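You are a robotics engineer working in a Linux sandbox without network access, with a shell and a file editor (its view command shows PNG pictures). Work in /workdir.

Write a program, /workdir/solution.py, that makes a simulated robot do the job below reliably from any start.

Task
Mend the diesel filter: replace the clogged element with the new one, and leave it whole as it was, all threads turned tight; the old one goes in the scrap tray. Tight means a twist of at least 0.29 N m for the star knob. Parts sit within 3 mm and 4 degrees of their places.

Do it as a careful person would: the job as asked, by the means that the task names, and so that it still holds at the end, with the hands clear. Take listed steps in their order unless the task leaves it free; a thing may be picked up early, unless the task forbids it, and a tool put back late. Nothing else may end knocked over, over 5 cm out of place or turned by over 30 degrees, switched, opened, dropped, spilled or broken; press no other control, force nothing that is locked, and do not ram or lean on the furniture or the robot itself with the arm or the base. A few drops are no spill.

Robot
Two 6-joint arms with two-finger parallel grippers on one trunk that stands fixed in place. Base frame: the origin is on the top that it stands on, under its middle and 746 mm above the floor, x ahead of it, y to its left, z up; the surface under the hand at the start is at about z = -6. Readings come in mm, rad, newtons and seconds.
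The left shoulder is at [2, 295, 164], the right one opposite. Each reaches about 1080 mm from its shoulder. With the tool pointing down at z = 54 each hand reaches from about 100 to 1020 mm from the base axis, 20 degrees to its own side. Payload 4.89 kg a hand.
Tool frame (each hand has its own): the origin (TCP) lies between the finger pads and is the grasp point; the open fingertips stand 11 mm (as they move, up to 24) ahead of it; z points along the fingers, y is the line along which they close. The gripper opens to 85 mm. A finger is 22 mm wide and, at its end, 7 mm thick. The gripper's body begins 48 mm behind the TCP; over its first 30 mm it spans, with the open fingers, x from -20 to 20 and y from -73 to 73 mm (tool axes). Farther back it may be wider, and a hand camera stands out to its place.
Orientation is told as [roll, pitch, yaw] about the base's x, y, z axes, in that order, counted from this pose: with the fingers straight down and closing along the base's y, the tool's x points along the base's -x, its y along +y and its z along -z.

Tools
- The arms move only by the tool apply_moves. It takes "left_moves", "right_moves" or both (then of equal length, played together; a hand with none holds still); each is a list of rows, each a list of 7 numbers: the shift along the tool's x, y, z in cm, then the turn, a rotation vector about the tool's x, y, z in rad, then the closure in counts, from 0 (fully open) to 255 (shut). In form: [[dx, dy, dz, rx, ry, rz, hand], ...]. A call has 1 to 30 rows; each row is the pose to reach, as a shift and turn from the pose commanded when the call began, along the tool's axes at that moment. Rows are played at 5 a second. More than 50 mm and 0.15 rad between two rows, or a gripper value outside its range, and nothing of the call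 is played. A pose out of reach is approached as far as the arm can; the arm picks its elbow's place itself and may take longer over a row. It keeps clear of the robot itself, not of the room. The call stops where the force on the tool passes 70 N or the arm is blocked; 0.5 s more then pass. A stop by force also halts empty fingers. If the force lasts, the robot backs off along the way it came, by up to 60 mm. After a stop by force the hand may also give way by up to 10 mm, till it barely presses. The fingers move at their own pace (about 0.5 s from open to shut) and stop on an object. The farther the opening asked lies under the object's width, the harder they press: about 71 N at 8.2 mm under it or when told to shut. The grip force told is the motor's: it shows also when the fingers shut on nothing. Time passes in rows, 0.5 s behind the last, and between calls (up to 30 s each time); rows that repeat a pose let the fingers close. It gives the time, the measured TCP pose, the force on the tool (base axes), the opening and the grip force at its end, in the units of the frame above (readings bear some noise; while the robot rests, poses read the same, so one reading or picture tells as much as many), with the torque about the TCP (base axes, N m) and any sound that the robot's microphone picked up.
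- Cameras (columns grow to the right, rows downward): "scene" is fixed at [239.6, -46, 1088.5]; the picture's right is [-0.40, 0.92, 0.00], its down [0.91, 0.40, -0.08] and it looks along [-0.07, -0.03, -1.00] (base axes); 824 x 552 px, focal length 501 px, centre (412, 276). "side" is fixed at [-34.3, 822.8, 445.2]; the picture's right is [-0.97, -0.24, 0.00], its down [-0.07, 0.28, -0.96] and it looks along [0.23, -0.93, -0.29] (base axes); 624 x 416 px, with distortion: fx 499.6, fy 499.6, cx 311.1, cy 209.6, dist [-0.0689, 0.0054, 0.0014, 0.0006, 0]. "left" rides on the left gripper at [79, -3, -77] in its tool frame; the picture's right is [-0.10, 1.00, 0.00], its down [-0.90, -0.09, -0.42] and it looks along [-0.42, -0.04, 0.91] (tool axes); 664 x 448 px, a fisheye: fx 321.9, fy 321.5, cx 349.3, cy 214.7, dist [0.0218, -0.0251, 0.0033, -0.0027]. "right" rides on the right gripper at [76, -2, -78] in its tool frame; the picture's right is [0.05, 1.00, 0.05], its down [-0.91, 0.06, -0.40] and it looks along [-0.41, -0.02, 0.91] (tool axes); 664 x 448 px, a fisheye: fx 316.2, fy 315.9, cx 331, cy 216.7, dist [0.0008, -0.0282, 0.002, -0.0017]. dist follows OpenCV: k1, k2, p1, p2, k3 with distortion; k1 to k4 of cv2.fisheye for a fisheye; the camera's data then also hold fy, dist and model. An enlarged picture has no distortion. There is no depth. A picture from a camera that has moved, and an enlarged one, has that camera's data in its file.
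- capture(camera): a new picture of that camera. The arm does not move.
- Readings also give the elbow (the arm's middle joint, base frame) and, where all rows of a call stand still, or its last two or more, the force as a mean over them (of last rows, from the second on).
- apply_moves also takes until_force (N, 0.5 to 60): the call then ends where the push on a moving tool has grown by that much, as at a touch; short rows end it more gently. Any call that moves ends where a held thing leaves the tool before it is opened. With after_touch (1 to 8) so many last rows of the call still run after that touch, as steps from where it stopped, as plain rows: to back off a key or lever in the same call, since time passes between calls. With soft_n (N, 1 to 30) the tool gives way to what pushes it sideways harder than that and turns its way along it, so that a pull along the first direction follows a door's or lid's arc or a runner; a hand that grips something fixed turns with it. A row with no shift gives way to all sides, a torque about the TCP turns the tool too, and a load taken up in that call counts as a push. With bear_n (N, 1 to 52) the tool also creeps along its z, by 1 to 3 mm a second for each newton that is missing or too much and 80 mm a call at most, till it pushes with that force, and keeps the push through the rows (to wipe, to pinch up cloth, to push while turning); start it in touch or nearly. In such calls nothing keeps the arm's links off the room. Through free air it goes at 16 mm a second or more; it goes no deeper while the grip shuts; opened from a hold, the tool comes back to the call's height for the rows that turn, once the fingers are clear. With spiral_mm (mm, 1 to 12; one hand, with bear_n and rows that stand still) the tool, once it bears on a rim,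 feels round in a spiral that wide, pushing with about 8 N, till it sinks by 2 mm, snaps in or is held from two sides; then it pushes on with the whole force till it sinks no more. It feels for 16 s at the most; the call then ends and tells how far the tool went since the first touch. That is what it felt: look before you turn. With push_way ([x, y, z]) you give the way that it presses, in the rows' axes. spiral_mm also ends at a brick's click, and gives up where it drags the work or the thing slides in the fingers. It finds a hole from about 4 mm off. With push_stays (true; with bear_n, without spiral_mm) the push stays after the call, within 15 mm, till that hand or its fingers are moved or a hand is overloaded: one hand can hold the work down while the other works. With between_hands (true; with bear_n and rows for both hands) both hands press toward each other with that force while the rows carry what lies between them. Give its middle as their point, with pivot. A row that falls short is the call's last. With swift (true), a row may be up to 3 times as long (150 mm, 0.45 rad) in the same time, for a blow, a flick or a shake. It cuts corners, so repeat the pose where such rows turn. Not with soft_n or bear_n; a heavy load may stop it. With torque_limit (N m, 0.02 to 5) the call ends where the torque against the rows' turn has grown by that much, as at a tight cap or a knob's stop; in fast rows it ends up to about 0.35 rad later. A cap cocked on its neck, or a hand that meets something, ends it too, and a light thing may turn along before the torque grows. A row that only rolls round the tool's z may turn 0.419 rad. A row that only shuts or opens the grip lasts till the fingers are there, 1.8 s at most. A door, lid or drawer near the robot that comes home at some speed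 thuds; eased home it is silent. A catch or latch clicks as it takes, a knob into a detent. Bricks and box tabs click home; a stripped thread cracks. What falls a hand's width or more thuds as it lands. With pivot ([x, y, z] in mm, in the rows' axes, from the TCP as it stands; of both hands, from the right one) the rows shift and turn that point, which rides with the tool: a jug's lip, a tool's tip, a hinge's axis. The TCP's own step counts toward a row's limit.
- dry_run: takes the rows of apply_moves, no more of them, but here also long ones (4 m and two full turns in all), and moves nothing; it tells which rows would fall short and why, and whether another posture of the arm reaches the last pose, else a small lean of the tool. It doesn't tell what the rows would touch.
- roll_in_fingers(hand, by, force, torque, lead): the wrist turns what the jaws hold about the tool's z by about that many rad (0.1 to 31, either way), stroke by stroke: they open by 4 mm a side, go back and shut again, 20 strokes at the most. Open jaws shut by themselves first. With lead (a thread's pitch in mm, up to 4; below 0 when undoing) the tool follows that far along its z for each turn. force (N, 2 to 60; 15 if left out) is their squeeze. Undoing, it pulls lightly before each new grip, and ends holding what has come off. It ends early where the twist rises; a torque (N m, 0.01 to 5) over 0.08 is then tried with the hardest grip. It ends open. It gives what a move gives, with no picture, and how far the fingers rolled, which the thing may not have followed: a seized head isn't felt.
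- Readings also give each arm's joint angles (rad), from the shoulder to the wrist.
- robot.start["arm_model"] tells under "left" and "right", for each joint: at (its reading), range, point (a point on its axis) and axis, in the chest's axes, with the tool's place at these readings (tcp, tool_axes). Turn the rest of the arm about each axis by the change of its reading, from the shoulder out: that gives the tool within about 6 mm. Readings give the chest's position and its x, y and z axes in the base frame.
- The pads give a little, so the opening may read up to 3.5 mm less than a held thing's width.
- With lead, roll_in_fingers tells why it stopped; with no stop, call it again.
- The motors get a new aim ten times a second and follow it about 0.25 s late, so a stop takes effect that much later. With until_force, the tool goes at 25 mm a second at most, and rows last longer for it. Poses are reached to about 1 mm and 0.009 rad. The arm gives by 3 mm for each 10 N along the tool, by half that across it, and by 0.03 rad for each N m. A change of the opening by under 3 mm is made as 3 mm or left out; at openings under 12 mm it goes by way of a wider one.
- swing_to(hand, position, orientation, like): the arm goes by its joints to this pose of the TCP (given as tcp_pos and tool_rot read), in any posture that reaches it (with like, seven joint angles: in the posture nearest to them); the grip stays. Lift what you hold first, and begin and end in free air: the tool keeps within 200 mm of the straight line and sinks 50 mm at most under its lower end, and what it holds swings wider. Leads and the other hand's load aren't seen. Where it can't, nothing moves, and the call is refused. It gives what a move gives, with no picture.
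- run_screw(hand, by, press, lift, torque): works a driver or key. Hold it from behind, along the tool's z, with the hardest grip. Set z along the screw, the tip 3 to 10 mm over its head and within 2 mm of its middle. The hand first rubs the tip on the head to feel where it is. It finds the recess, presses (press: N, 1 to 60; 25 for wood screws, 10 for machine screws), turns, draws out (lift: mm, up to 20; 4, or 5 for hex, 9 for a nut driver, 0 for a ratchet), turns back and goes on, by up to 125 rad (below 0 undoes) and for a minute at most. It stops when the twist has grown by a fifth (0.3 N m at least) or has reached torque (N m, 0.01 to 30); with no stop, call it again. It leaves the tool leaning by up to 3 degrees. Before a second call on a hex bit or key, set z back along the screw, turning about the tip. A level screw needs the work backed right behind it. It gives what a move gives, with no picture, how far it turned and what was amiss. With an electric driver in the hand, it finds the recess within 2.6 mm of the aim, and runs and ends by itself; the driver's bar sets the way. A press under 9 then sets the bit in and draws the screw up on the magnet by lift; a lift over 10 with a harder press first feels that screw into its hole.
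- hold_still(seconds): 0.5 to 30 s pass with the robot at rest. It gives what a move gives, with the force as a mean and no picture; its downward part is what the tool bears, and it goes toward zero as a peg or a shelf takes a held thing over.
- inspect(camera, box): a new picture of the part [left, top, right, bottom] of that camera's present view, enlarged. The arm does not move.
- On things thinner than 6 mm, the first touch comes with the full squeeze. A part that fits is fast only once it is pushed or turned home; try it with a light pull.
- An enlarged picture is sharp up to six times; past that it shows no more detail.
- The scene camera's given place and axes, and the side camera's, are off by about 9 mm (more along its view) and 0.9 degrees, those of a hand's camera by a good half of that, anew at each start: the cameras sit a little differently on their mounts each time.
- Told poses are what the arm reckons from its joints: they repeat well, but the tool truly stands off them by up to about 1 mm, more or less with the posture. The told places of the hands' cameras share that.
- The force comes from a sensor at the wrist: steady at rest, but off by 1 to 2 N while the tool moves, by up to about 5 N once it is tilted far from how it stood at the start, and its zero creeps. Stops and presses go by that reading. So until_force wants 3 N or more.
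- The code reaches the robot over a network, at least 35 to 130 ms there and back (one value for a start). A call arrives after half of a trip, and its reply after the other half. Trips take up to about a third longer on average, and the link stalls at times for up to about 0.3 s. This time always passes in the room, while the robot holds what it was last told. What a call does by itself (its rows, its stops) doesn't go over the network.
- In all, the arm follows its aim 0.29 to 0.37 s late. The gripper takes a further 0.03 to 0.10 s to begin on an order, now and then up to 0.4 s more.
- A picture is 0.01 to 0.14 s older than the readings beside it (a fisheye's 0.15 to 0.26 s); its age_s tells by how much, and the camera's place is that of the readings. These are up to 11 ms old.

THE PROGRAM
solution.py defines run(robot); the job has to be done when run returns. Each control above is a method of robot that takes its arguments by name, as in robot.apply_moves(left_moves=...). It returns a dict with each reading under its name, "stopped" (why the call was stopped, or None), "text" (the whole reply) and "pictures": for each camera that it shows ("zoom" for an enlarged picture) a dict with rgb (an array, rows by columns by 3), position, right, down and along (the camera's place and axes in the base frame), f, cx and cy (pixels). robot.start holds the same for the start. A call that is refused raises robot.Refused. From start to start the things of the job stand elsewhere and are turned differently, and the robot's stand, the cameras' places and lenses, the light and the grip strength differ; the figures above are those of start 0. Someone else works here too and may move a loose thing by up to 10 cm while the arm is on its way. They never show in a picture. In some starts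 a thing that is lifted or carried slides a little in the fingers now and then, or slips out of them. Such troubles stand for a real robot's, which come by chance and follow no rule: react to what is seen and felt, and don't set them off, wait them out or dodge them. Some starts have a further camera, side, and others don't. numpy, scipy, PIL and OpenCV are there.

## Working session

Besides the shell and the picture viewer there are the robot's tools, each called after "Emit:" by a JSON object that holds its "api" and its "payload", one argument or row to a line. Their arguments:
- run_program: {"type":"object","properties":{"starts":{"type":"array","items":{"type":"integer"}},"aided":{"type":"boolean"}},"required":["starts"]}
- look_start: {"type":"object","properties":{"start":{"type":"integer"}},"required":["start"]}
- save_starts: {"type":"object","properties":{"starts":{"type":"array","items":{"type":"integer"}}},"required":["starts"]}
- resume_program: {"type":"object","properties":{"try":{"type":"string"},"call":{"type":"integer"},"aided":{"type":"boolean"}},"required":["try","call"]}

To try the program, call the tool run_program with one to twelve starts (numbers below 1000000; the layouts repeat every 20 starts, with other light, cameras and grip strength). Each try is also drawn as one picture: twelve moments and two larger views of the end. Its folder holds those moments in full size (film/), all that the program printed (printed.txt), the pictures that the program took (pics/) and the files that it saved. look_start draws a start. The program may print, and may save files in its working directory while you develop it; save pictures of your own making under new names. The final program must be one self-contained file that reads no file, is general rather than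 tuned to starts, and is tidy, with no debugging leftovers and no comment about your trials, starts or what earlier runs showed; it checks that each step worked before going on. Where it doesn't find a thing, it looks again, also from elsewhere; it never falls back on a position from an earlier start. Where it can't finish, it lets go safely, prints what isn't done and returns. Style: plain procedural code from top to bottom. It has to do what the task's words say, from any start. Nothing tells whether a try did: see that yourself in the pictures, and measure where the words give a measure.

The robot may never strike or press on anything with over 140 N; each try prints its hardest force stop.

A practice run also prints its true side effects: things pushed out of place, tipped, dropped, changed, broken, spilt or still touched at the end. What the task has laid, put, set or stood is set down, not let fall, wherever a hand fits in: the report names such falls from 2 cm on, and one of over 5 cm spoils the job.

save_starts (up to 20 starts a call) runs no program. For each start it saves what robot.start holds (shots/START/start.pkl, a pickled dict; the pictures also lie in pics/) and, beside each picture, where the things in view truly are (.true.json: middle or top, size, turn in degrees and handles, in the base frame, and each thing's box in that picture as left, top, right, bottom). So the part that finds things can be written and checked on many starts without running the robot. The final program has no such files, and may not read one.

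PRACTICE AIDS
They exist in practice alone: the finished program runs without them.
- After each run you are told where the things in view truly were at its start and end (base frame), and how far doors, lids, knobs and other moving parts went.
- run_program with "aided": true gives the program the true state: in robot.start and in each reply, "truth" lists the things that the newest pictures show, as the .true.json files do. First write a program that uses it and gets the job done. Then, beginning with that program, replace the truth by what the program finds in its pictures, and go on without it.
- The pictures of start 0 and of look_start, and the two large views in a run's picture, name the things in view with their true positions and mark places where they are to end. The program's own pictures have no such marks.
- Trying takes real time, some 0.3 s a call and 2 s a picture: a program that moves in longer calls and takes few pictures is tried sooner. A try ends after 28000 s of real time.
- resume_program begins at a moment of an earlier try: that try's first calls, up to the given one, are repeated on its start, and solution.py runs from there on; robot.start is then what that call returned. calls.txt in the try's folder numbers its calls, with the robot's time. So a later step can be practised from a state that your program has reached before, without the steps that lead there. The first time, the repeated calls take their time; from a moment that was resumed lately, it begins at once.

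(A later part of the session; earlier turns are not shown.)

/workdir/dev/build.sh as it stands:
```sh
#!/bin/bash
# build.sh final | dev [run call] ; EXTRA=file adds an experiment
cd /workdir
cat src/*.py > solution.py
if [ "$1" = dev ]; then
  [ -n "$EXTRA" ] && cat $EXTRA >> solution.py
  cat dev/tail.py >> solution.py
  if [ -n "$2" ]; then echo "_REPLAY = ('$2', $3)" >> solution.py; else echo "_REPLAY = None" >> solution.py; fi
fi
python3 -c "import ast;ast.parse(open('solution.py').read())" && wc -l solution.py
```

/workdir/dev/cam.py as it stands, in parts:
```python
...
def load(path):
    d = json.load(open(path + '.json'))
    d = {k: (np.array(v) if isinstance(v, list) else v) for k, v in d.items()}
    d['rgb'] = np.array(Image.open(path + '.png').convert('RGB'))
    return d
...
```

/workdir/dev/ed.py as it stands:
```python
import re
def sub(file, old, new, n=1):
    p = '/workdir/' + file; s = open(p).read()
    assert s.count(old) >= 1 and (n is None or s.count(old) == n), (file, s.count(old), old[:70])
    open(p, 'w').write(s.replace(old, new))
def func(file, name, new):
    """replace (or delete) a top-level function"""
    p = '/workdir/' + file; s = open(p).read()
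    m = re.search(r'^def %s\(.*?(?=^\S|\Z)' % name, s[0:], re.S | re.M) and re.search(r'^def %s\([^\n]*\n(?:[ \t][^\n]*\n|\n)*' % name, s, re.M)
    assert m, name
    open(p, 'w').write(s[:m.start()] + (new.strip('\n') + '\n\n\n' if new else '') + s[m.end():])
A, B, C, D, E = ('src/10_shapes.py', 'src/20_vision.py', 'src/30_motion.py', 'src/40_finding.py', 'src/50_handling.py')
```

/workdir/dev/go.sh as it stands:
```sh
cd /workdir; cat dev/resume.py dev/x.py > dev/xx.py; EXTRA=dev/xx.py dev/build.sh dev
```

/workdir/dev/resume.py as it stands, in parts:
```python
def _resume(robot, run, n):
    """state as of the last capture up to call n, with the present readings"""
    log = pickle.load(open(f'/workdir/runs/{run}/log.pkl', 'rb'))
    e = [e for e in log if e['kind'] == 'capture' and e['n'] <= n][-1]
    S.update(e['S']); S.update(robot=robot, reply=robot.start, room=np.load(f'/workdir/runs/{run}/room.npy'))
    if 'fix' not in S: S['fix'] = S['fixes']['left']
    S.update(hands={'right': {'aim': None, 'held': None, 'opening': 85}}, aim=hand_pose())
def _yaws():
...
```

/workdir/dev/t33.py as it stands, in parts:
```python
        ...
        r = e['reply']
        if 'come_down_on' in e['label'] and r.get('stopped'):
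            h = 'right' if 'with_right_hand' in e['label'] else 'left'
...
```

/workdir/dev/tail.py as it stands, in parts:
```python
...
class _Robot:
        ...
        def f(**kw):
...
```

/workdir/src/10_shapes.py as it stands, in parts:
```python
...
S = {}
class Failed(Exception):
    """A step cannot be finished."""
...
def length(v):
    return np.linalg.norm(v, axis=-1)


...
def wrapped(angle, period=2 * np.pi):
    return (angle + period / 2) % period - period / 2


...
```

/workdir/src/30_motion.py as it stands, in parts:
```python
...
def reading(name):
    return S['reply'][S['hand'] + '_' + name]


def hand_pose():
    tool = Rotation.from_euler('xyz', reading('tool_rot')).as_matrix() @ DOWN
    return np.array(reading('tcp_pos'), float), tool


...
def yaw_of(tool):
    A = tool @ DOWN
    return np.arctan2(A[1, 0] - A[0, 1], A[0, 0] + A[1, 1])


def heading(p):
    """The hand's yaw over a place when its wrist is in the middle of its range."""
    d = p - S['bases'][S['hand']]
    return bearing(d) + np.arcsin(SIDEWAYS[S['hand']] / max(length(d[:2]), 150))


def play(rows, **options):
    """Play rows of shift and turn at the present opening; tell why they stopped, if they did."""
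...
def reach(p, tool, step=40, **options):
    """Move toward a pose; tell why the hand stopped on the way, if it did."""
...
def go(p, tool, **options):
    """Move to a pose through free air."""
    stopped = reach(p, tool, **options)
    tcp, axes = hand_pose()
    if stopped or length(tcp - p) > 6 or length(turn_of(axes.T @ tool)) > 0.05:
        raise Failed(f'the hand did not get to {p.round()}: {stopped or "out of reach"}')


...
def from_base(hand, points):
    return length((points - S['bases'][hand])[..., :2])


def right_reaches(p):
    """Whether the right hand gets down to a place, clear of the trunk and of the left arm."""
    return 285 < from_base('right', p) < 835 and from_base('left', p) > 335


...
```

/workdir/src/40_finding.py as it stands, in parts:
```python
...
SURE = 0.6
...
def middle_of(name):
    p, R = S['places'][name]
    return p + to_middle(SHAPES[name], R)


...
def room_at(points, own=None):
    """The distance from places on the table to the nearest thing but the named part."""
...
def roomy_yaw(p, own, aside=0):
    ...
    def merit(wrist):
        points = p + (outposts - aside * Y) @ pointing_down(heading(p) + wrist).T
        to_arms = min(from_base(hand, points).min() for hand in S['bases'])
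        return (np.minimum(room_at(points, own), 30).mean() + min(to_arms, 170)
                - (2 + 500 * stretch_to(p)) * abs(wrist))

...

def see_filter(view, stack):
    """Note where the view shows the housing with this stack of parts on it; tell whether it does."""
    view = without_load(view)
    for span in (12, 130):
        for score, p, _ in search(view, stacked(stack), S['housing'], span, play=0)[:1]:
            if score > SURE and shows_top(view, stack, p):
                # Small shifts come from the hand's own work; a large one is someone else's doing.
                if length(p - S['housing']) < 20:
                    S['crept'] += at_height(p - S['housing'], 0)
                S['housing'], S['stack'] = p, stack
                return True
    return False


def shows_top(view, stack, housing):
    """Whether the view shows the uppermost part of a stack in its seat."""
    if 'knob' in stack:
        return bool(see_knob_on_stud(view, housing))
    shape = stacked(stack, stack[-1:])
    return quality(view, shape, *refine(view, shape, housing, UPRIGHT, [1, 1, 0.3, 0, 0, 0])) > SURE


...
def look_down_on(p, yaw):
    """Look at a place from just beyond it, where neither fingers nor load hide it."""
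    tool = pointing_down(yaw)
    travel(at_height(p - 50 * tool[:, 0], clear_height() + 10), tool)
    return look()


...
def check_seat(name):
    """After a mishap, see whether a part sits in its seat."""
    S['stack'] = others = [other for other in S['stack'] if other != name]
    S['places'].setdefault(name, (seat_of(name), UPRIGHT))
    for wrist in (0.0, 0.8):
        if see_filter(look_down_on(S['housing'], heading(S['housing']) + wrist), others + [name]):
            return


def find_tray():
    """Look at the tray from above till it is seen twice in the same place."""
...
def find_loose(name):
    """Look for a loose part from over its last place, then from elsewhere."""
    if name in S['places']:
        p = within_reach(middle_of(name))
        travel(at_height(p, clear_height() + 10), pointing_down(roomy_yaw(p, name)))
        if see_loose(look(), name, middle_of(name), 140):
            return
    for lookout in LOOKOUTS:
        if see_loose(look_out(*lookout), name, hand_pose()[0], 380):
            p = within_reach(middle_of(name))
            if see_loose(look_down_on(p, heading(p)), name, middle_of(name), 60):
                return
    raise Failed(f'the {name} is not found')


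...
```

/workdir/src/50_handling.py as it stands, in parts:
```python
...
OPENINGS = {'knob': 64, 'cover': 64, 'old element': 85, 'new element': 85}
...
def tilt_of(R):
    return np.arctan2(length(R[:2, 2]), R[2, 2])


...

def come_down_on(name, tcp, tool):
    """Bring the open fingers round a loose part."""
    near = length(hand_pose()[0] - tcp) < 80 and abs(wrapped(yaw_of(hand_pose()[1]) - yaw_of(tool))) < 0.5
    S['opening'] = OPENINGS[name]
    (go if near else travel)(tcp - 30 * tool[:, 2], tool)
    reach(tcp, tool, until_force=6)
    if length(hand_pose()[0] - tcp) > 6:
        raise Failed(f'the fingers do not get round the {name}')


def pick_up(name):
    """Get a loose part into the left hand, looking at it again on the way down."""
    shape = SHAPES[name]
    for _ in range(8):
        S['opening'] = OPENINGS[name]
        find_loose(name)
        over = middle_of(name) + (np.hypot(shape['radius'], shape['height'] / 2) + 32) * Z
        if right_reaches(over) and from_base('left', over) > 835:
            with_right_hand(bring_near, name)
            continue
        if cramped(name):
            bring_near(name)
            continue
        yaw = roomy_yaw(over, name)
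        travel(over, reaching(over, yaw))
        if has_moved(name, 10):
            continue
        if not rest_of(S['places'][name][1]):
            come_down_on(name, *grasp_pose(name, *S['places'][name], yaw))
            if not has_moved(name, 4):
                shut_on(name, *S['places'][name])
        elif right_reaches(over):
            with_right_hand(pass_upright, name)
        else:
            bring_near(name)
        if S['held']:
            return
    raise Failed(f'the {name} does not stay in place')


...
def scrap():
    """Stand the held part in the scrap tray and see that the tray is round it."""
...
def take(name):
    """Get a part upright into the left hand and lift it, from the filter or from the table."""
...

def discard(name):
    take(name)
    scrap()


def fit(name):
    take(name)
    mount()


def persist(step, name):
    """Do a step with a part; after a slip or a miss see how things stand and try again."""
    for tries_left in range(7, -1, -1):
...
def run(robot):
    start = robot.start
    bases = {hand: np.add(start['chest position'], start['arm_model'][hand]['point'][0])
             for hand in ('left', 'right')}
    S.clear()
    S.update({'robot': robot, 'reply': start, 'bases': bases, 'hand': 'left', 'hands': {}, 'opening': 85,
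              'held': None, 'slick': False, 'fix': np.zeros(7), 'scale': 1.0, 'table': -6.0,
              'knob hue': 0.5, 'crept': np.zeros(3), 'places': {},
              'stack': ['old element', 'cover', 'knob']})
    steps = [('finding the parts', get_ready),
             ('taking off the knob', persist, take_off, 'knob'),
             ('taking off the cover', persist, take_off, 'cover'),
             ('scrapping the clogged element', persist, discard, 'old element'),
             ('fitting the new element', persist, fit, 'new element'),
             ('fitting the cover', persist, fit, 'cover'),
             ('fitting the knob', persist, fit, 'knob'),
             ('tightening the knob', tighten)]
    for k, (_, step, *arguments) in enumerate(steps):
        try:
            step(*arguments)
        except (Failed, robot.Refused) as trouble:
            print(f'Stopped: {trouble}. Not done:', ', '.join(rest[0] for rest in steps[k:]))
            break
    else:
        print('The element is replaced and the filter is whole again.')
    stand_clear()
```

```bash
cd /workdir && cat > dev/e1.py <<'EOF'
exec(open('/workdir/dev/ed.py').read())
func(E, 'come_down_on', '''
def come_down_on(name, tcp, tool):
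    """Bring the open fingers round a loose part, edging away from what they meet beside it."""
    near = length(hand_pose()[0] - tcp) < 80 and abs(wrapped(yaw_of(hand_pose()[1]) - yaw_of(tool))) < 0.5
    S['opening'] = OPENINGS[name]
    (go if near else travel)(tcp - 30 * tool[:, 2], tool)
    for _ in range(4):
        zero = np.array(reading('wrist_torque'))
        reach(tcp, tool, step=8, until_force=6)
        if length(hand_pose()[0] - tcp) < 6:
            return
        play([np.append(1.5 * Z, [0, 0, 0])])
        tcp = tcp + 6.5 * np.sign((reading('wrist_torque') - zero) @ tool[:, 0]) * tool[:, 1]
        go(tcp - 30 * tool[:, 2], tool)
    raise Failed(f'the fingers do not get round the {name}')
''')
sub(E, "reach(tcp, tool, step=8, until_force=6)", "reach(tcp, tool, until_force=6)")
sub(E, "if right_reaches(over) and from_base('left', over) > 835:", "if from_base('left', over) > 835 > from_base('right', over) > 225:")
sub(D, "hand_pose()[0], 380)", "hand_pose()[0], 480)")
sub(D, "def see_filter(view, stack):", "def see_filter(view, stack, sure=SURE):")
sub(D, "shows_top(view, stack, p):", "shows_top(view, stack, p, sure):")
sub(D, "def shows_top(view, stack, housing):", "def shows_top(view, stack, housing, sure):")
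sub(D, "[1, 1, 0.3, 0, 0, 0])) > SURE", "[1, 1, 0.3, 0, 0, 0])) > sure")
sub(D, """    for wrist in (0.0, 0.8):
        if see_filter(look_down_on(S['housing'], heading(S['housing']) + wrist), others + [name]):
""", """    # The inside of the empty housing looks somewhat like the clogged element.
    sure = 0.73 if name == 'old element' else SURE
    for wrist in (0.0, 0.8):
        if see_filter(look_down_on(S['housing'], heading(S['housing']) + wrist), others + [name], sure):
""")
func(E, 'discard', '''
def discard(name):
    """Put a part in the scrap tray, unless it has come to rest there already."""
    if name not in S['stack'] and not S['held']:
        find_tray()
        find_loose(name)
        flat = abs(wrapped(tilt_of(S['places'][name][1]), np.pi / 2)) < 0.15
        if flat and length((middle_of(name) - S['tray'])[:2]) < 55:
            return
    take(name)
    scrap()
''')
EOF
python3 dev/e1.py; sed -i "s/    S.update(hands=/    S.setdefault('crept', np.zeros(3)); S.update(hands=/" dev/resume.py
cat > dev/x.py <<'EOF'
def run(robot):
    t = robot.start['time_s']
    for r, n, step, name in (('055_start103', 290, fit, 'new element'), ('055_start108', 171, discard, 'old element'), ('055_start107', 310, fit, 'knob'), ('055_start106', 374, fit, 'knob'), ('055_start101', 166, discard, 'old element')):
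        log = pickle.load(open(f'/workdir/runs/{r}/log.pkl', 'rb'))
        if abs([e for e in log if e['n'] <= n and 'time_s' in e['reply']][-1]['reply']['time_s'] - t) < 3.5: break
    print(r); _resume(robot, r, n); persist(step, name); print('done')
EOF
bash dev/go.sh
```

```text
1723 solution.py
```

Emit:
{"api": "resume_program", "payload": {
  "try": "055_start103",
  "call": 290,
  "aided": true
}}

```text
start 103: the program ran to its end; ended at 981 s after 120 calls; force stops 0; side effects: none; picture: runs/056_start103/film.png
truly, at the start (base frame, mm): diesel filter housing middle [223.0, -72.0, 76.0], turned -161.0 degrees; element middle [250.0, -230.0, 36.0], turned 130.0 degrees; filter cover middle [223.0, -72.0, 111.0], turned -161.0 degrees; star knob middle [222.0, -72.0, 152.0], turned -161.0 degrees; scrap top [242.0, 257.0, -3.0], turned -98.0 degrees; leaflet middle [532.0, 64.0, 129.0], turned -92.0 degrees; diesel element carton middle [436.0, 362.0, 44.0], turned -134.0 degrees
truly, at the end (base frame, mm): diesel filter housing middle [224.0, -72.0, 76.0], turned -162.0 degrees; element middle [225.0, -73.0, 71.0], turned 108.0 degrees; filter cover middle [190.0, 95.0, 21.0], turned -162.0 degrees; star knob middle [320.0, 167.0, 5.0], turned -27.0 degrees; clogged element middle [242.0, 257.0, 41.0], turned -44.0 degrees; scrap top [242.0, 257.0, -3.0], turned -98.0 degrees; leaflet middle [473.0, 73.0, 129.0], turned -99.0 degrees; scrap tray middle [242.0, 257.0, 11.0], turned -98.0 degrees
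055_start103
Trying again: the hand did not get to [296.  36. 557.]: stopped in row 2 (left hand): the force on the tool changed by as much as was asked; the commanded pose now lies on the row's line, as far along as the tool got.
done
calls 120 cpu 13
```

Emit:
{"api": "resume_program", "payload": {
  "try": "055_start108",
  "call": 171,
  "aided": true
}}

```text
start 108: the program ran to its end; ended at 510 s after 57 calls; force stops 0; side effects: none; picture: runs/057_start108/film.png
truly, at the start (base frame, mm): diesel filter housing middle [295.0, -77.0, 77.0], turned -115.0 degrees; element middle [251.0, -386.0, 37.0], turned -166.0 degrees; filter cover middle [295.0, -77.0, 112.0], turned -115.0 degrees; star knob middle [295.0, -78.0, 154.0], turned -115.0 degrees; scrap top [257.0, 184.0, -3.0], turned -73.0 degrees; leaflet middle [534.0, 92.0, 131.0], turned -90.0 degrees
truly, at the end (base frame, mm): 
055_start108
done
calls 57 cpu 23
```

Emit:
{"api": "resume_program", "payload": {
  "try": "055_start107",
  "call": 310,
  "aided": true
}}

```text
start 107: the program ran to its end; ended at 933 s after 170 calls; force stops 0; side effects: the hand isn't clear of df knob; picture: runs/058_start107/film.png
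truly, at the start (base frame, mm): diesel filter housing middle [391.0, -148.0, 83.0], turned -79.0 degrees; element middle [247.0, -139.0, 43.0], turned -29.0 degrees; filter cover middle [391.0, -148.0, 119.0], turned -79.0 degrees; star knob middle [391.0, -149.0, 160.0], turned -79.0 degrees; scrap top [338.0, 121.0, 3.0], turned -93.0 degrees; leaflet middle [637.0, -80.0, 142.0], turned -95.0 degrees; diesel element carton middle [633.0, 262.0, 48.0], turned 179.0 degrees; scrap tray middle [338.0, 121.0, 15.0], turned -93.0 degrees
truly, at the end (base frame, mm): diesel filter housing middle [388.0, -149.0, 83.0], turned -79.0 degrees; element middle [388.0, -149.0, 79.0], turned -54.0 degrees; filter cover middle [388.0, -149.0, 119.0], turned -71.0 degrees; star knob middle [375.0, 173.0, 23.0], turned 51.0 degrees; clogged element middle [341.0, 122.0, 47.0], turned -27.0 degrees; scrap top [338.0, 122.0, 3.0], turned -93.0 degrees; scrap tray middle [338.0, 122.0, 15.0], turned -93.0 degrees; timing gear middle [166.0, 200.0, 12.0], turned -46.0 degrees; diesel element carton middle [633.0, 262.0, 48.0], turned 179.0 degrees; leaflet middle [637.0, -80.0, 142.0], turned -95.0 degrees
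055_start107
Trying again: the fingers do not get round the knob.
Trying again: the fingers do not get round the knob.
Trying again: the fingers do not get round the knob.
Trying again: the fingers do not get round the knob.
Trying again: the fingers do not get round the knob.
Trying again: the fingers do not get round the knob.
Trying again: the fingers do not get round the knob.
CRASH Failed('the fingers do not get round the knob') [('fit', 1533), ('take', 1500), ('pick_up', 1120), ('bring_near', 1309), ('come_down_on', 1106)]
calls 170 cpu 20
```

Emit:
{"api": "resume_program", "payload": {
  "try": "055_start106",
  "call": 374,
  "aided": true
}}

```text
start 106: the program ran to its end; ended at 1085 s after 57 calls; force stops 0; side effects: none; picture: runs/059_start106/film.png
truly, at the start (base frame, mm): diesel filter housing middle [339.0, -34.0, 82.0], turned -92.0 degrees; element middle [449.0, -211.0, 42.0], turned 64.0 degrees; filter cover middle [339.0, -34.0, 117.0], turned -92.0 degrees; star knob middle [339.0, -35.0, 159.0], turned -92.0 degrees; scrap top [376.0, 226.0, 2.0], turned -94.0 degrees; leaflet middle [653.0, 19.0, 141.0], turned -92.0 degrees; diesel element carton middle [585.0, 356.0, 46.0], turned -128.0 degrees; scrap tray middle [376.0, 226.0, 17.0], turned -94.0 degrees
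truly, at the end (base frame, mm): diesel filter housing middle [344.0, -30.0, 82.0], turned -92.0 degrees; element middle [344.0, -30.0, 77.0], turned 46.0 degrees; filter cover middle [344.0, -30.0, 117.0], turned -91.0 degrees; star knob middle [344.0, -29.0, 168.0], turned 91.0 degrees; clogged element middle [378.0, 226.0, 46.0], turned 33.0 degrees; scrap top [376.0, 226.0, 2.0], turned -94.0 degrees; leaflet middle [653.0, 19.0, 141.0], turned -92.0 degrees; scrap tray middle [376.0, 226.0, 17.0], turned -94.0 degrees; timing gear middle [164.0, 262.0, 11.0], turned -88.0 degrees
055_start106
done
calls 57 cpu 44
```

```bash
cd /workdir && cat > dev/e1.py <<'EOF'
exec(open('/workdir/dev/ed.py').read())
sub(D, """        return (np.minimum(room_at(points, own), 30).mean() + min(to_arms, 170)
""", """        misses = sum(length((p - q)[:2]) < 40 and abs(wrapped(heading(p) + wrist - yaw, np.pi)) < 0.55
                     for q, yaw in S['misses'])
        return (np.minimum(room_at(points, own), 30).mean() + min(to_arms, 170) - 60 * misses
""")
sub(E, """    raise Failed(f'the fingers do not get round the {name}')""", """    S['misses'].append((middle_of(name), yaw_of(tool)))
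    raise Failed(f'the fingers do not get round the {name}')""")
sub(E, "'crept': np.zeros(3), 'places': {},", "'crept': np.zeros(3), 'places': {}, 'misses': [],")
EOF
python3 dev/e1.py; sed -i "s/    S.setdefault('crept'/    S.setdefault('misses', []); S.setdefault('crept'/" dev/resume.py; bash dev/go.sh
cat > dev/t34.py <<'EOF'
import pickle, sys
for run in sys.argv[1:]:
    log = pickle.load(open(f'/workdir/runs/{run}/log.pkl', 'rb')); last = None
    for e in log:
        t = e.get('truth', {}).get('leaflet')
        if t:
            if last and max(abs(a - b) for a, b in zip(t['centre'], last[1])) > 2: print(run, last, e['n'], t['centre'], e['label'][-2:])
            last = e['n'], t['centre']
EOF
python3 dev/t34.py 055_start103 056_start103 055_start109
```

```text
1726 solution.py
056_start103 (2, [483.0, 58.0, 129.0]) 33 [473.0, 73.0, 129.0] ['pick_up', 'find_loose']
055_start109 (230, [466.0, 198.0, 122.0]) 233 [449.0, 192.0, 122.0] ['take', 'pick_up']
055_start109 (233, [449.0, 192.0, 122.0]) 254 [444.0, 184.0, 122.0] ['persist', 'check_seat']
055_start109 (309, [444.0, 184.0, 122.0]) 318 [440.0, 123.0, 122.0] ['persist', 'check_seat']
```

Emit:
{"api": "resume_program", "payload": {
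  "try": "055_start107",
  "call": 310,
  "aided": true
}}

```text
start 107: the program ran to its end; ended at 886 s after 98 calls; force stops 0; side effects: df scrap was pushed out of place; df old is still touched; picture: runs/060_start107/film.png
truly, at the start (base frame, mm): diesel filter housing middle [391.0, -148.0, 83.0], turned -79.0 degrees; element middle [247.0, -139.0, 43.0], turned -29.0 degrees; filter cover middle [391.0, -148.0, 119.0], turned -79.0 degrees; star knob middle [391.0, -149.0, 160.0], turned -79.0 degrees; scrap top [338.0, 121.0, 3.0], turned -93.0 degrees; leaflet middle [637.0, -80.0, 142.0], turned -95.0 degrees; diesel element carton middle [633.0, 262.0, 48.0], turned 179.0 degrees; scrap tray middle [338.0, 121.0, 15.0], turned -93.0 degrees
truly, at the end (base frame, mm): diesel filter housing middle [388.0, -149.0, 83.0], turned -79.0 degrees; filter cover middle [388.0, -149.0, 119.0], turned -71.0 degrees; star knob middle [182.0, -124.0, 23.0], turned 112.0 degrees; clogged element middle [156.0, -182.0, 47.0], turned 4.0 degrees; scrap tray middle [158.0, -183.0, 15.0], turned -62.0 degrees; timing gear middle [166.0, 200.0, 12.0], turned -46.0 degrees; leaflet middle [637.0, -80.0, 142.0], turned -95.0 degrees
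055_start107
Trying again: the fingers do not get round the knob.
Trying again: the hand did not get to [ 184. -126.   71.]: stopped in row 4 (left hand): the force on the tool changed by as much as was asked; the commanded pose now lies on the row's line, as far along as the tool got.
Trying again: the hand did not get to [ 184. -127.   71.]: stopped in row 4 (left hand): the force on the tool changed by as much as was asked; the commanded pose now lies on the row's line, as far along as the tool got.
Trying again: the hand did not get to [ 183. -127.   71.]: stopped in row 4 (left hand): the force on the tool changed by as much as was asked; the commanded pose now lies on the row's line, as far along as the tool got.
Trying again: the hand did not get to [ 184. -127.   71.]: stopped in row 4 (left hand): the force on the tool changed by as much as was asked; the commanded pose now lies on the row's line, as far along as the tool got.
Trying again: the hand did not get to [ 184. -127.   71.]: stopped in row 4 (left hand): the force on the tool changed by as much as was asked; the commanded pose now lies on the row's line, as far along as the tool got.
Trying again: the hand did not get to [ 184. -127.   71.]: stopped in row 4 (left hand): the force on the tool changed by as much as was asked; the commanded pose now lies on the row's line, as far along as the tool got.
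CRASH Failed("the hand did not get to [ 184. -127.   71.]: stopped in row 4 (left hand): the force on the tool changed by as much as was asked; the commanded pose now lies on the row's line, as far along as the tool got") [('fit', 1536), ('take', 1503), ('pick_up', 1126), ('travel', 651), ('go', 628)]
calls 98 cpu 61
```

```bash
cd /workdir && cat > dev/e1.py <<'EOF'
exec(open('/workdir/dev/ed.py').read())
sub(D, """        misses = sum(length((p - q)[:2]) < 40 and abs(wrapped(heading(p) + wrist - yaw, np.pi)) < 0.55
                     for q, yaw in S['misses'])
        return (np.minimum(room_at(points, own), 30).mean() + min(to_arms, 170) - 60 * misses
""", """        return (np.minimum(room_at(points, own), 30).mean() + min(to_arms, 170)
""")
sub(E, """    S['misses'].append((middle_of(name), yaw_of(tool)))
""", "")
sub(E, " 'misses': [],", "")
EOF
python3 dev/e1.py; dev/build.sh final; awk 'length>110{print FNR": "length}' solution.py; diff dev/final_048.py solution.py | grep -c '^[<>]'; grep -n "open(\|truth\|pickle\|/workdir\|misses" solution.py; cp -r src dev/src_v4; cp solution.py dev/final_061.py
```

```text
1598 solution.py
54
```

Emit:
{"api": "run_program", "payload": {
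  "starts": [2020,2041,2062,2083,2104,2125,2146,2167,2188,2209]
}}

```text
start 2020: the program ran to its end; ended at 587 s after 311 calls; force stops 0; side effects: none; picture: runs/061_start2020/film.png
truly, at the start (base frame, mm): diesel filter housing middle [214.0, -53.0, 75.0], turned -177.0 degrees; element middle [91.0, -223.0, 36.0], turned 20.0 degrees; filter cover middle [214.0, -53.0, 109.0], turned -177.0 degrees; star knob middle [213.0, -53.0, 150.0], turned -124.0 degrees; scrap top [251.0, 182.0, -2.0], turned -93.0 degrees; leaflet middle [516.0, -66.0, 122.0], turned -92.0 degrees
truly, at the end (base frame, mm): diesel filter housing middle [219.0, -55.0, 75.0], turned -178.0 degrees; element middle [219.0, -55.0, 70.0], turned 78.0 degrees; filter cover middle [219.0, -55.0, 109.0], turned 178.0 degrees; star knob middle [219.0, -56.0, 148.0], turned -73.0 degrees; clogged element middle [253.0, 185.0, 40.0], turned -43.0 degrees; scrap top [251.0, 182.0, -2.0], turned -93.0 degrees; leaflet middle [516.0, -66.0, 122.0], turned -92.0 degrees; scrap tray middle [251.0, 182.0, 11.0], turned -93.0 degrees
The knob is turned to 0.49 N m.
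The element is replaced and the filter is whole again.

start 2041: the program ran to its end; ended at 663 s after 329 calls; force stops 0; side effects: none; picture: runs/061_start2041/film.png
truly, at the start (base frame, mm): diesel filter housing middle [142.0, -109.0, 69.0], turned -101.0 degrees; element middle [-1.0, -276.0, 32.0], turned -147.0 degrees; filter cover middle [142.0, -109.0, 101.0], turned -101.0 degrees; star knob middle [141.0, -109.0, 140.0], turned -168.0 degrees; scrap top [223.0, 211.0, -4.0], turned -110.0 degrees; leaflet middle [436.0, -132.0, 120.0], turned -99.0 degrees; fuse chart middle [791.0, -105.0, 121.0], turned 79.0 degrees
truly, at the end (base frame, mm): diesel filter housing middle [143.0, -109.0, 69.0], turned -101.0 degrees; element middle [143.0, -110.0, 64.0], turned -141.0 degrees; filter cover middle [143.0, -110.0, 101.0], turned -98.0 degrees; star knob middle [142.0, -109.0, 139.0], turned 148.0 degrees; clogged element middle [224.0, 210.0, 36.0], turned 26.0 degrees; scrap top [223.0, 211.0, -4.0], turned -110.0 degrees; leaflet middle [436.0, -132.0, 120.0], turned -99.0 degrees; scrap tray middle [223.0, 211.0, 9.0], turned -110.0 degrees
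Stopped: the knob does not come tight on the cover. Not done: tightening the knob

start 2062: the program ran to its end; ended at 593 s after 326 calls; force stops 0; side effects: none; picture: runs/061_start2062/film.png
truly, at the start (base frame, mm): diesel filter housing middle [440.0, -43.0, 72.0], turned -92.0 degrees; element middle [217.0, -35.0, 36.0], turned 64.0 degrees; filter cover middle [440.0, -43.0, 103.0], turned -92.0 degrees; star knob middle [441.0, -43.0, 142.0], turned 52.0 degrees; scrap top [324.0, 226.0, 0.0], turned -103.0 degrees; leaflet middle [644.0, 50.0, 120.0], turned -91.0 degrees; scrap tray middle [324.0, 226.0, 13.0], turned -103.0 degrees; diesel element carton middle [515.0, 458.0, 46.0], turned -119.0 degrees
truly, at the end (base frame, mm): diesel filter housing middle [444.0, -41.0, 72.0], turned -92.0 degrees; element middle [444.0, -41.0, 68.0], turned 82.0 degrees; filter cover middle [444.0, -41.0, 103.0], turned -94.0 degrees; star knob middle [444.0, -42.0, 141.0], turned -85.0 degrees; clogged element middle [325.0, 225.0, 40.0], turned 3.0 degrees; scrap top [324.0, 226.0, 0.0], turned -103.0 degrees; leaflet middle [644.0, 50.0, 120.0], turned -91.0 degrees; scrap tray middle [324.0, 226.0, 13.0], turned -103.0 degrees
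Stopped: the knob does not come tight on the cover. Not done: tightening the knob

start 2083: the program ran to its end; ended at 737 s after 360 calls; force stops 0; side effects: none; picture: runs/061_start2083/film.png
truly, at the start (base frame, mm): diesel filter housing middle [223.0, -72.0, 76.0], turned -161.0 degrees; element middle [250.0, -230.0, 36.0], turned 130.0 degrees; filter cover middle [223.0, -72.0, 111.0], turned -161.0 degrees; star knob middle [222.0, -72.0, 152.0], turned -161.0 degrees; scrap top [242.0, 257.0, -3.0], turned -98.0 degrees; leaflet middle [532.0, 65.0, 129.0], turned -92.0 degrees; fuse chart middle [836.0, -18.0, 116.0], turned 89.0 degrees
truly, at the end (base frame, mm): diesel filter housing middle [224.0, -73.0, 76.0], turned -161.0 degrees; element middle [224.0, -73.0, 71.0], turned 172.0 degrees; filter cover middle [224.0, -72.0, 111.0], turned -162.0 degrees; star knob middle [224.0, -74.0, 152.0], turned -63.0 degrees; clogged element middle [243.0, 257.0, 41.0], turned -44.0 degrees; scrap top [242.0, 257.0, -3.0], turned -98.0 degrees; leaflet middle [532.0, 65.0, 129.0], turned -92.0 degrees; scrap tray middle [242.0, 257.0, 11.0], turned -98.0 degrees
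The knob is turned to 0.46 N m.
The element is replaced and the filter is whole again.

start 2104: the program ran to its end; ended at 695 s after 337 calls; force stops 0; side effects: none; picture: runs/061_start2104/film.png
truly, at the start (base frame, mm): diesel filter housing middle [283.0, -88.0, 81.0], turned -59.0 degrees; element middle [315.0, -289.0, 42.0], turned 142.0 degrees; filter cover middle [283.0, -88.0, 116.0], turned -59.0 degrees; star knob middle [284.0, -89.0, 157.0], turned -59.0 degrees; scrap top [329.0, 139.0, 3.0], turned -90.0 degrees; leaflet middle [581.0, -175.0, 137.0], turned -98.0 degrees
truly, at the end (base frame, mm): diesel filter housing middle [292.0, -87.0, 81.0], turned -59.0 degrees; element middle [292.0, -88.0, 77.0], turned 127.0 degrees; filter cover middle [292.0, -88.0, 116.0], turned -70.0 degrees; star knob middle [291.0, -88.0, 157.0], turned -146.0 degrees; clogged element middle [330.0, 140.0, 46.0], turned -90.0 degrees; scrap top [329.0, 139.0, 3.0], turned -90.0 degrees; leaflet middle [581.0, -175.0, 137.0], turned -98.0 degrees; scrap tray middle [329.0, 139.0, 17.0], turned -90.0 degrees
The knob is turned to 0.47 N m.
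The element is replaced and the filter is whole again.

start 2125: the program ran to its end; ended at 592 s after 295 calls; force stops 0; side effects: none; picture: runs/061_start2125/film.png
truly, at the start (base frame, mm): diesel filter housing middle [330.0, -62.0, 78.0], turned -88.0 degrees; element middle [199.0, -202.0, 38.0], turned 139.0 degrees; filter cover middle [330.0, -62.0, 113.0], turned -88.0 degrees; star knob middle [329.0, -62.0, 156.0], turned 125.0 degrees; scrap top [305.0, 215.0, -1.0], turned -86.0 degrees; leaflet middle [534.0, 118.0, 126.0], turned -78.0 degrees
truly, at the end (base frame, mm): diesel filter housing middle [332.0, -65.0, 78.0], turned -88.0 degrees; element middle [332.0, -65.0, 73.0], turned 179.0 degrees; filter cover middle [332.0, -65.0, 113.0], turned -88.0 degrees; star knob middle [331.0, -66.0, 154.0], turned -116.0 degrees; clogged element middle [304.0, 216.0, 42.0], turned -45.0 degrees; scrap top [305.0, 215.0, -1.0], turned -86.0 degrees; leaflet middle [534.0, 118.0, 126.0], turned -78.0 degrees; scrap tray middle [305.0, 215.0, 13.0], turned -86.0 degrees
The knob is turned to 0.45 N m.
The element is replaced and the filter is whole again.

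start 2146: the program ran to its end; ended at 744 s after 373 calls; force stops 0; side effects: none; picture: runs/061_start2146/film.png
truly, at the start (base frame, mm): diesel filter housing middle [339.0, -34.0, 82.0], turned -92.0 degrees; element middle [449.0, -211.0, 42.0], turned 64.0 degrees; filter cover middle [339.0, -34.0, 117.0], turned -92.0 degrees; star knob middle [339.0, -35.0, 159.0], turned -92.0 degrees; scrap top [376.0, 226.0, 2.0], turned -94.0 degrees; diesel element carton middle [585.0, 356.0, 46.0], turned -128.0 degrees; leaflet middle [653.0, 19.0, 141.0], turned -92.0 degrees; scrap tray middle [376.0, 226.0, 17.0], turned -94.0 degrees
truly, at the end (base frame, mm): diesel filter housing middle [345.0, -34.0, 82.0], turned -93.0 degrees; element middle [345.0, -35.0, 77.0], turned 58.0 degrees; filter cover middle [346.0, -35.0, 117.0], turned -93.0 degrees; star knob middle [345.0, -35.0, 159.0], turned -93.0 degrees; clogged element middle [378.0, 227.0, 46.0], turned 32.0 degrees; scrap top [376.0, 226.0, 2.0], turned -94.0 degrees; leaflet middle [653.0, 19.0, 141.0], turned -92.0 degrees; scrap tray middle [376.0, 226.0, 17.0], turned -94.0 degrees
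The knob is turned to 0.48 N m.
The element is replaced and the filter is whole again.

start 2167: the program ran to its end; ended at 598 s after 294 calls; force stops 0; side effects: none; picture: runs/061_start2167/film.png
truly, at the start (base frame, mm): diesel filter housing middle [391.0, -148.0, 83.0], turned -79.0 degrees; element middle [247.0, -139.0, 43.0], turned -29.0 degrees; filter cover middle [391.0, -148.0, 119.0], turned -79.0 degrees; star knob middle [391.0, -149.0, 160.0], turned -79.0 degrees; scrap top [338.0, 122.0, 3.0], turned -93.0 degrees; leaflet middle [637.0, -80.0, 142.0], turned -95.0 degrees; diesel element carton middle [633.0, 263.0, 48.0], turned 179.0 degrees; scrap tray middle [338.0, 122.0, 15.0], turned -93.0 degrees
truly, at the end (base frame, mm): diesel filter housing middle [391.0, -149.0, 83.0], turned -79.0 degrees; element middle [391.0, -150.0, 79.0], turned -54.0 degrees; filter cover middle [391.0, -149.0, 119.0], turned -80.0 degrees; star knob middle [392.0, -150.0, 160.0], turned -7.0 degrees; clogged element middle [338.0, 120.0, 47.0], turned 44.0 degrees; scrap top [338.0, 122.0, 3.0], turned -93.0 degrees; leaflet middle [637.0, -80.0, 142.0], turned -95.0 degrees; scrap tray middle [338.0, 122.0, 15.0], turned -93.0 degrees
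The knob is turned to 0.48 N m.
The element is replaced and the filter is whole again.

start 2188: the program ran to its end; ended at 625 s after 318 calls; force stops 0; side effects: none; picture: runs/061_start2188/film.png
truly, at the start (base frame, mm): diesel filter housing middle [295.0, -77.0, 77.0], turned -115.0 degrees; element middle [251.0, -386.0, 37.0], turned -166.0 degrees; filter cover middle [295.0, -77.0, 112.0], turned -115.0 degrees; star knob middle [295.0, -78.0, 154.0], turned -115.0 degrees; scrap top [257.0, 184.0, -3.0], turned -73.0 degrees; leaflet middle [534.0, 92.0, 131.0], turned -90.0 degrees; fuse chart middle [856.0, -55.0, 136.0], turned 97.0 degrees
truly, at the end (base frame, mm): diesel filter housing middle [304.0, -79.0, 77.0], turned -115.0 degrees; element middle [304.0, -80.0, 72.0], turned -66.0 degrees; filter cover middle [304.0, -80.0, 112.0], turned -116.0 degrees; star knob middle [304.0, -78.0, 154.0], turned 53.0 degrees; clogged element middle [257.0, 184.0, 41.0], turned -147.0 degrees; scrap top [257.0, 184.0, -3.0], turned -73.0 degrees; leaflet middle [534.0, 92.0, 131.0], turned -90.0 degrees; scrap tray middle [257.0, 184.0, 11.0], turned -73.0 degrees
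The knob is turned to 0.43 N m.
The element is replaced and the filter is whole again.

start 2209: the program ran to its end; ended at 691 s after 358 calls; force stops 0; side effects: none; picture: runs/061_start2209/film.png
truly, at the start (base frame, mm): diesel filter housing middle [260.0, -42.0, 72.0], turned -73.0 degrees; element middle [189.0, -221.0, 34.0], turned 90.0 degrees; filter cover middle [260.0, -42.0, 105.0], turned -73.0 degrees; star knob middle [260.0, -43.0, 145.0], turned -73.0 degrees; scrap top [242.0, 262.0, -4.0], turned -74.0 degrees; leaflet middle [466.0, 198.0, 122.0], turned -81.0 degrees; fuse chart middle [881.0, 4.0, 120.0], turned 81.0 degrees
truly, at the end (base frame, mm): diesel filter housing middle [257.0, -51.0, 72.0], turned -76.0 degrees; element middle [256.0, -51.0, 68.0], turned 114.0 degrees; filter cover middle [256.0, -51.0, 105.0], turned -64.0 degrees; star knob middle [256.0, -50.0, 145.0], turned 162.0 degrees; clogged element middle [243.0, 263.0, 38.0], turned 81.0 degrees; scrap top [242.0, 262.0, -4.0], turned -74.0 degrees; leaflet middle [466.0, 198.0, 122.0], turned -81.0 degrees; scrap tray middle [242.0, 262.0, 10.0], turned -74.0 degrees
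The knob is turned to 0.46 N m.
The element is replaced and the filter is whole again.
```

```bash
cd /workdir && for s in 2041 2062; do tail -48 runs/061_start$s/calls.txt | awk '{printf "%s:%.1f%s ", $1, $2-p, ($4=="capture"?"C":""); p=$2}'; echo; done; python3 - <<'EOF'
import glob, cv2, numpy as np
ims=[]
for s in (2041, 2062):
    fs=sorted(glob.glob(f'/workdir/runs/061_start{s}/pics/*_left.png'), key=lambda f:int(f.split('/')[-1].split('_')[0]))
    ims.append(np.hstack([cv2.imread(f)[80:380,180:500] for f in fs[-3:]]))
cv2.imwrite('/workdir/dev/a.png', np.vstack(ims))
EOF
```

```text
282:594.6 283:1.6 284:1.9 285:0.1C 286:1.4 287:1.4 288:1.6 289:3.8 290:3.7 291:3.8 292:1.8 293:1.6 294:2.6 295:0.1C 296:1.6 297:1.4 298:1.6 299:3.5 300:1.8 301:1.2 302:1.5 303:0.1C 304:1.4 305:1.2 306:1.6 307:0.9 308:1.0 309:1.2 310:1.0 311:0.9 312:1.0 313:1.0 314:1.8 315:1.1 316:1.0 317:0.1C 318:1.6 319:1.3 320:1.6 321:1.0 322:0.9 323:1.1 324:0.9 325:1.8 326:1.2 327:1.5 328:1.6 329:0.1C 
279:527.7 280:3.6 281:3.6 282:1.6 283:1.9 284:2.2 285:0.0C 286:1.3 287:1.8 288:1.4 289:3.6 290:1.6 291:1.5 292:1.3 293:0.0C 294:1.3 295:1.6 296:1.4 297:3.6 298:1.8 299:1.6 300:1.0 301:1.5 302:0.0C 303:1.2 304:1.8 305:1.5 306:0.8 307:0.8 308:0.8 309:0.8 310:0.9 311:0.8 312:1.6 313:1.0 314:0.9 315:0.1C 316:1.4 317:1.8 318:1.4 319:0.8 320:0.9 321:0.8 322:1.6 323:1.0 324:1.4 325:1.5 326:0.0C 
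```

View /workdir/dev/a.png

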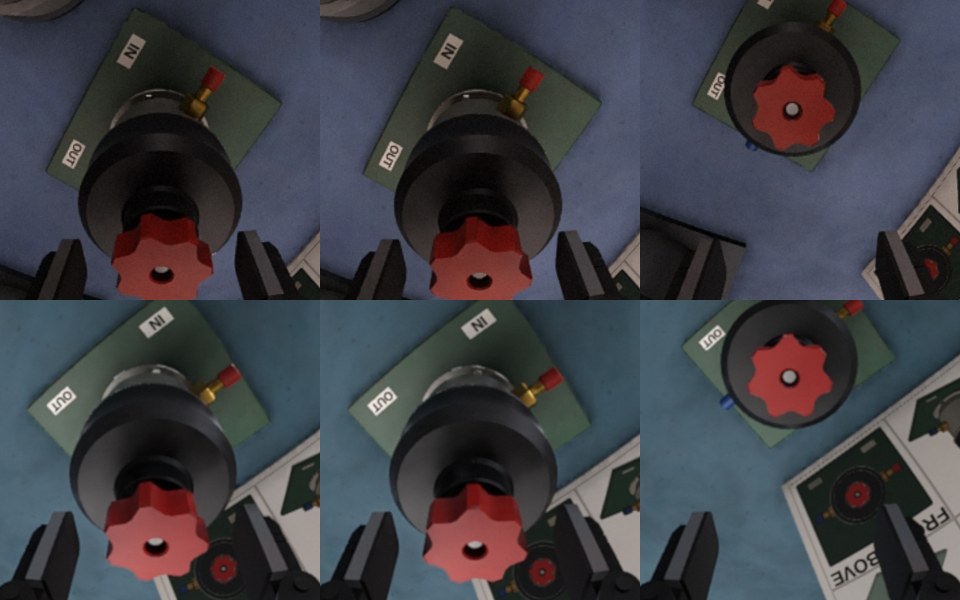

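```bash
cd /workdir && cat > solution.py <<'EOF'
import numpy as np
def run(robot):
    r = robot.start
    def show(r): print(r['left_tcp_pos'][2], r['left_tool_rot'][2], r['left_force'], r['left_wrist_torque'][2], r['left_width'], r['left_grip_force'])
    show(r)
    press = float(np.clip(0.58 * r['left_grip_force'], 20, 28))
    r = robot.apply_moves(left_moves=[[0, 0, 0, 0, 0, 0, 255]] * 4, bear_n=press); show(r)
    for k in range(9):
        r = robot.apply_moves(left_moves=[[0, 0, 0, 0, 0, 0.04, 255]], bear_n=press); show(r)
EOF
```

```text
(no output)
```

Emit:
{"api": "resume_program", "payload": {
  "try": "061_start2062",
  "call": 304
}}

```text
start 2062: the program ran to its end; ended at 579 s after 10 calls; force stops 0; side effects: df knob is still touched; picture: runs/062_start2062/film.png
truly, at the start (base frame, mm): diesel filter housing middle [440.0, -43.0, 72.0], turned -92.0 degrees; element middle [217.0, -35.0, 36.0], turned 64.0 degrees; filter cover middle [440.0, -43.0, 103.0], turned -92.0 degrees; star knob middle [441.0, -43.0, 142.0], turned 52.0 degrees; scrap top [324.0, 226.0, 0.0], turned -103.0 degrees; leaflet middle [644.0, 50.0, 120.0], turned -91.0 degrees; scrap tray middle [324.0, 226.0, 13.0], turned -103.0 degrees; diesel element carton middle [515.0, 458.0, 46.0], turned -119.0 degrees
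truly, at the end (base frame, mm): diesel filter housing middle [444.0, -42.0, 72.0], turned -92.0 degrees; element middle [443.0, -42.0, 68.0], turned 82.0 degrees; filter cover middle [444.0, -42.0, 103.0], turned -93.0 degrees; star knob middle [444.0, -43.0, 141.0], turned -83.0 degrees; clogged element middle [325.0, 225.0, 40.0], turned 3.0 degrees; scrap top [324.0, 226.0, 0.0], turned -103.0 degrees; leaflet middle [644.0, 50.0, 120.0], turned -91.0 degrees; scrap tray middle [324.0, 226.0, 13.0], turned -103.0 degrees; timing gear middle [98.0, 161.0, 9.0], turned -44.0 degrees
159.4 -0.73 [-0.9, -2.5, 2.0] 0.15 36.9 41.7
159.0 -0.724 [-6.2, 0.8, 22.1] 0.07 36.9 41.6
158.4 -0.759 [-6.9, 1.3, 24.5] 0.26 36.9 41.7
158.3 -0.797 [-6.3, 0.9, 24.6] 0.27 36.9 41.2
157.9 -0.834 [-6.5, 1.4, 22.9] 0.29 36.9 41.6
156.5 -0.876 [-5.7, 0.9, 21.9] 0.34 36.9 40.8
155.6 -0.915 [-6.0, 0.6, 21.4] 0.34 36.9 40.9
154.6 -0.956 [-2.7, -0.5, 20.1] 0.34 36.9 41.3
153.6 -1.0 [-2.8, -0.6, 21.3] 0.24 37.2 41.4
152.3 -1.04 [-2.3, -0.3, 20.4] 0.22 36.9 41.5
151.5 -1.08 [-2.6, -0.6, 22.0] 0.12 36.9 41.1
```

Emit:
{"api": "resume_program", "payload": {
  "try": "061_start2041",
  "call": 305
}}

```text
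start 2041: the program ran to its end; ended at 646 s after 10 calls; force stops 0; side effects: df knob is still touched; picture: runs/063_start2041/film.png
truly, at the start (base frame, mm): diesel filter housing middle [142.0, -109.0, 69.0], turned -101.0 degrees; element middle [-1.0, -276.0, 32.0], turned -147.0 degrees; filter cover middle [142.0, -109.0, 101.0], turned -101.0 degrees; star knob middle [141.0, -109.0, 140.0], turned -168.0 degrees; scrap top [223.0, 211.0, -4.0], turned -110.0 degrees; leaflet middle [436.0, -132.0, 120.0], turned -99.0 degrees; fuse chart middle [791.0, -105.0, 121.0], turned 79.0 degrees
truly, at the end (base frame, mm): diesel filter housing middle [143.0, -110.0, 69.0], turned -101.0 degrees; element middle [143.0, -110.0, 64.0], turned -141.0 degrees; filter cover middle [142.0, -110.0, 101.0], turned -98.0 degrees; star knob middle [142.0, -109.0, 139.0], turned 149.0 degrees; clogged element middle [224.0, 210.0, 36.0], turned 26.0 degrees; scrap top [223.0, 211.0, -4.0], turned -110.0 degrees; leaflet middle [436.0, -132.0, 120.0], turned -99.0 degrees; scrap tray middle [223.0, 211.0, 9.0], turned -110.0 degrees; timing gear middle [-41.0, 271.0, 5.0], turned -57.0 degrees
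156.9 -1.145 [-3.5, 1.3, 1.9] 0.11 37.6 40.8
156.8 -1.144 [-5.9, 7.2, 23.2] 0.08 37.6 41.1
156.7 -1.175 [-5.4, 7.2, 23.4] 0.25 37.6 40.6
156.6 -1.209 [-6.0, 6.8, 23.6] 0.26 37.6 40.6
156.6 -1.255 [-5.7, 7.2, 23.0] 0.33 37.6 40.4
156.4 -1.286 [-5.9, 7.2, 23.1] 0.39 37.6 41.3
155.2 -1.333 [-5.0, 4.8, 20.2] 0.22 37.6 40.7
154.1 -1.368 [-5.6, 2.2, 21.2] 0.35 38.1 40.7
153.6 -1.41 [-2.5, 1.6, 20.1] 0.32 38.1 40.2
152.5 -1.456 [-2.6, 2.1, 20.5] 0.26 38.1 41.2
151.5 -1.497 [-2.4, 2.4, 21.8] 0.16 37.6 40.7
```

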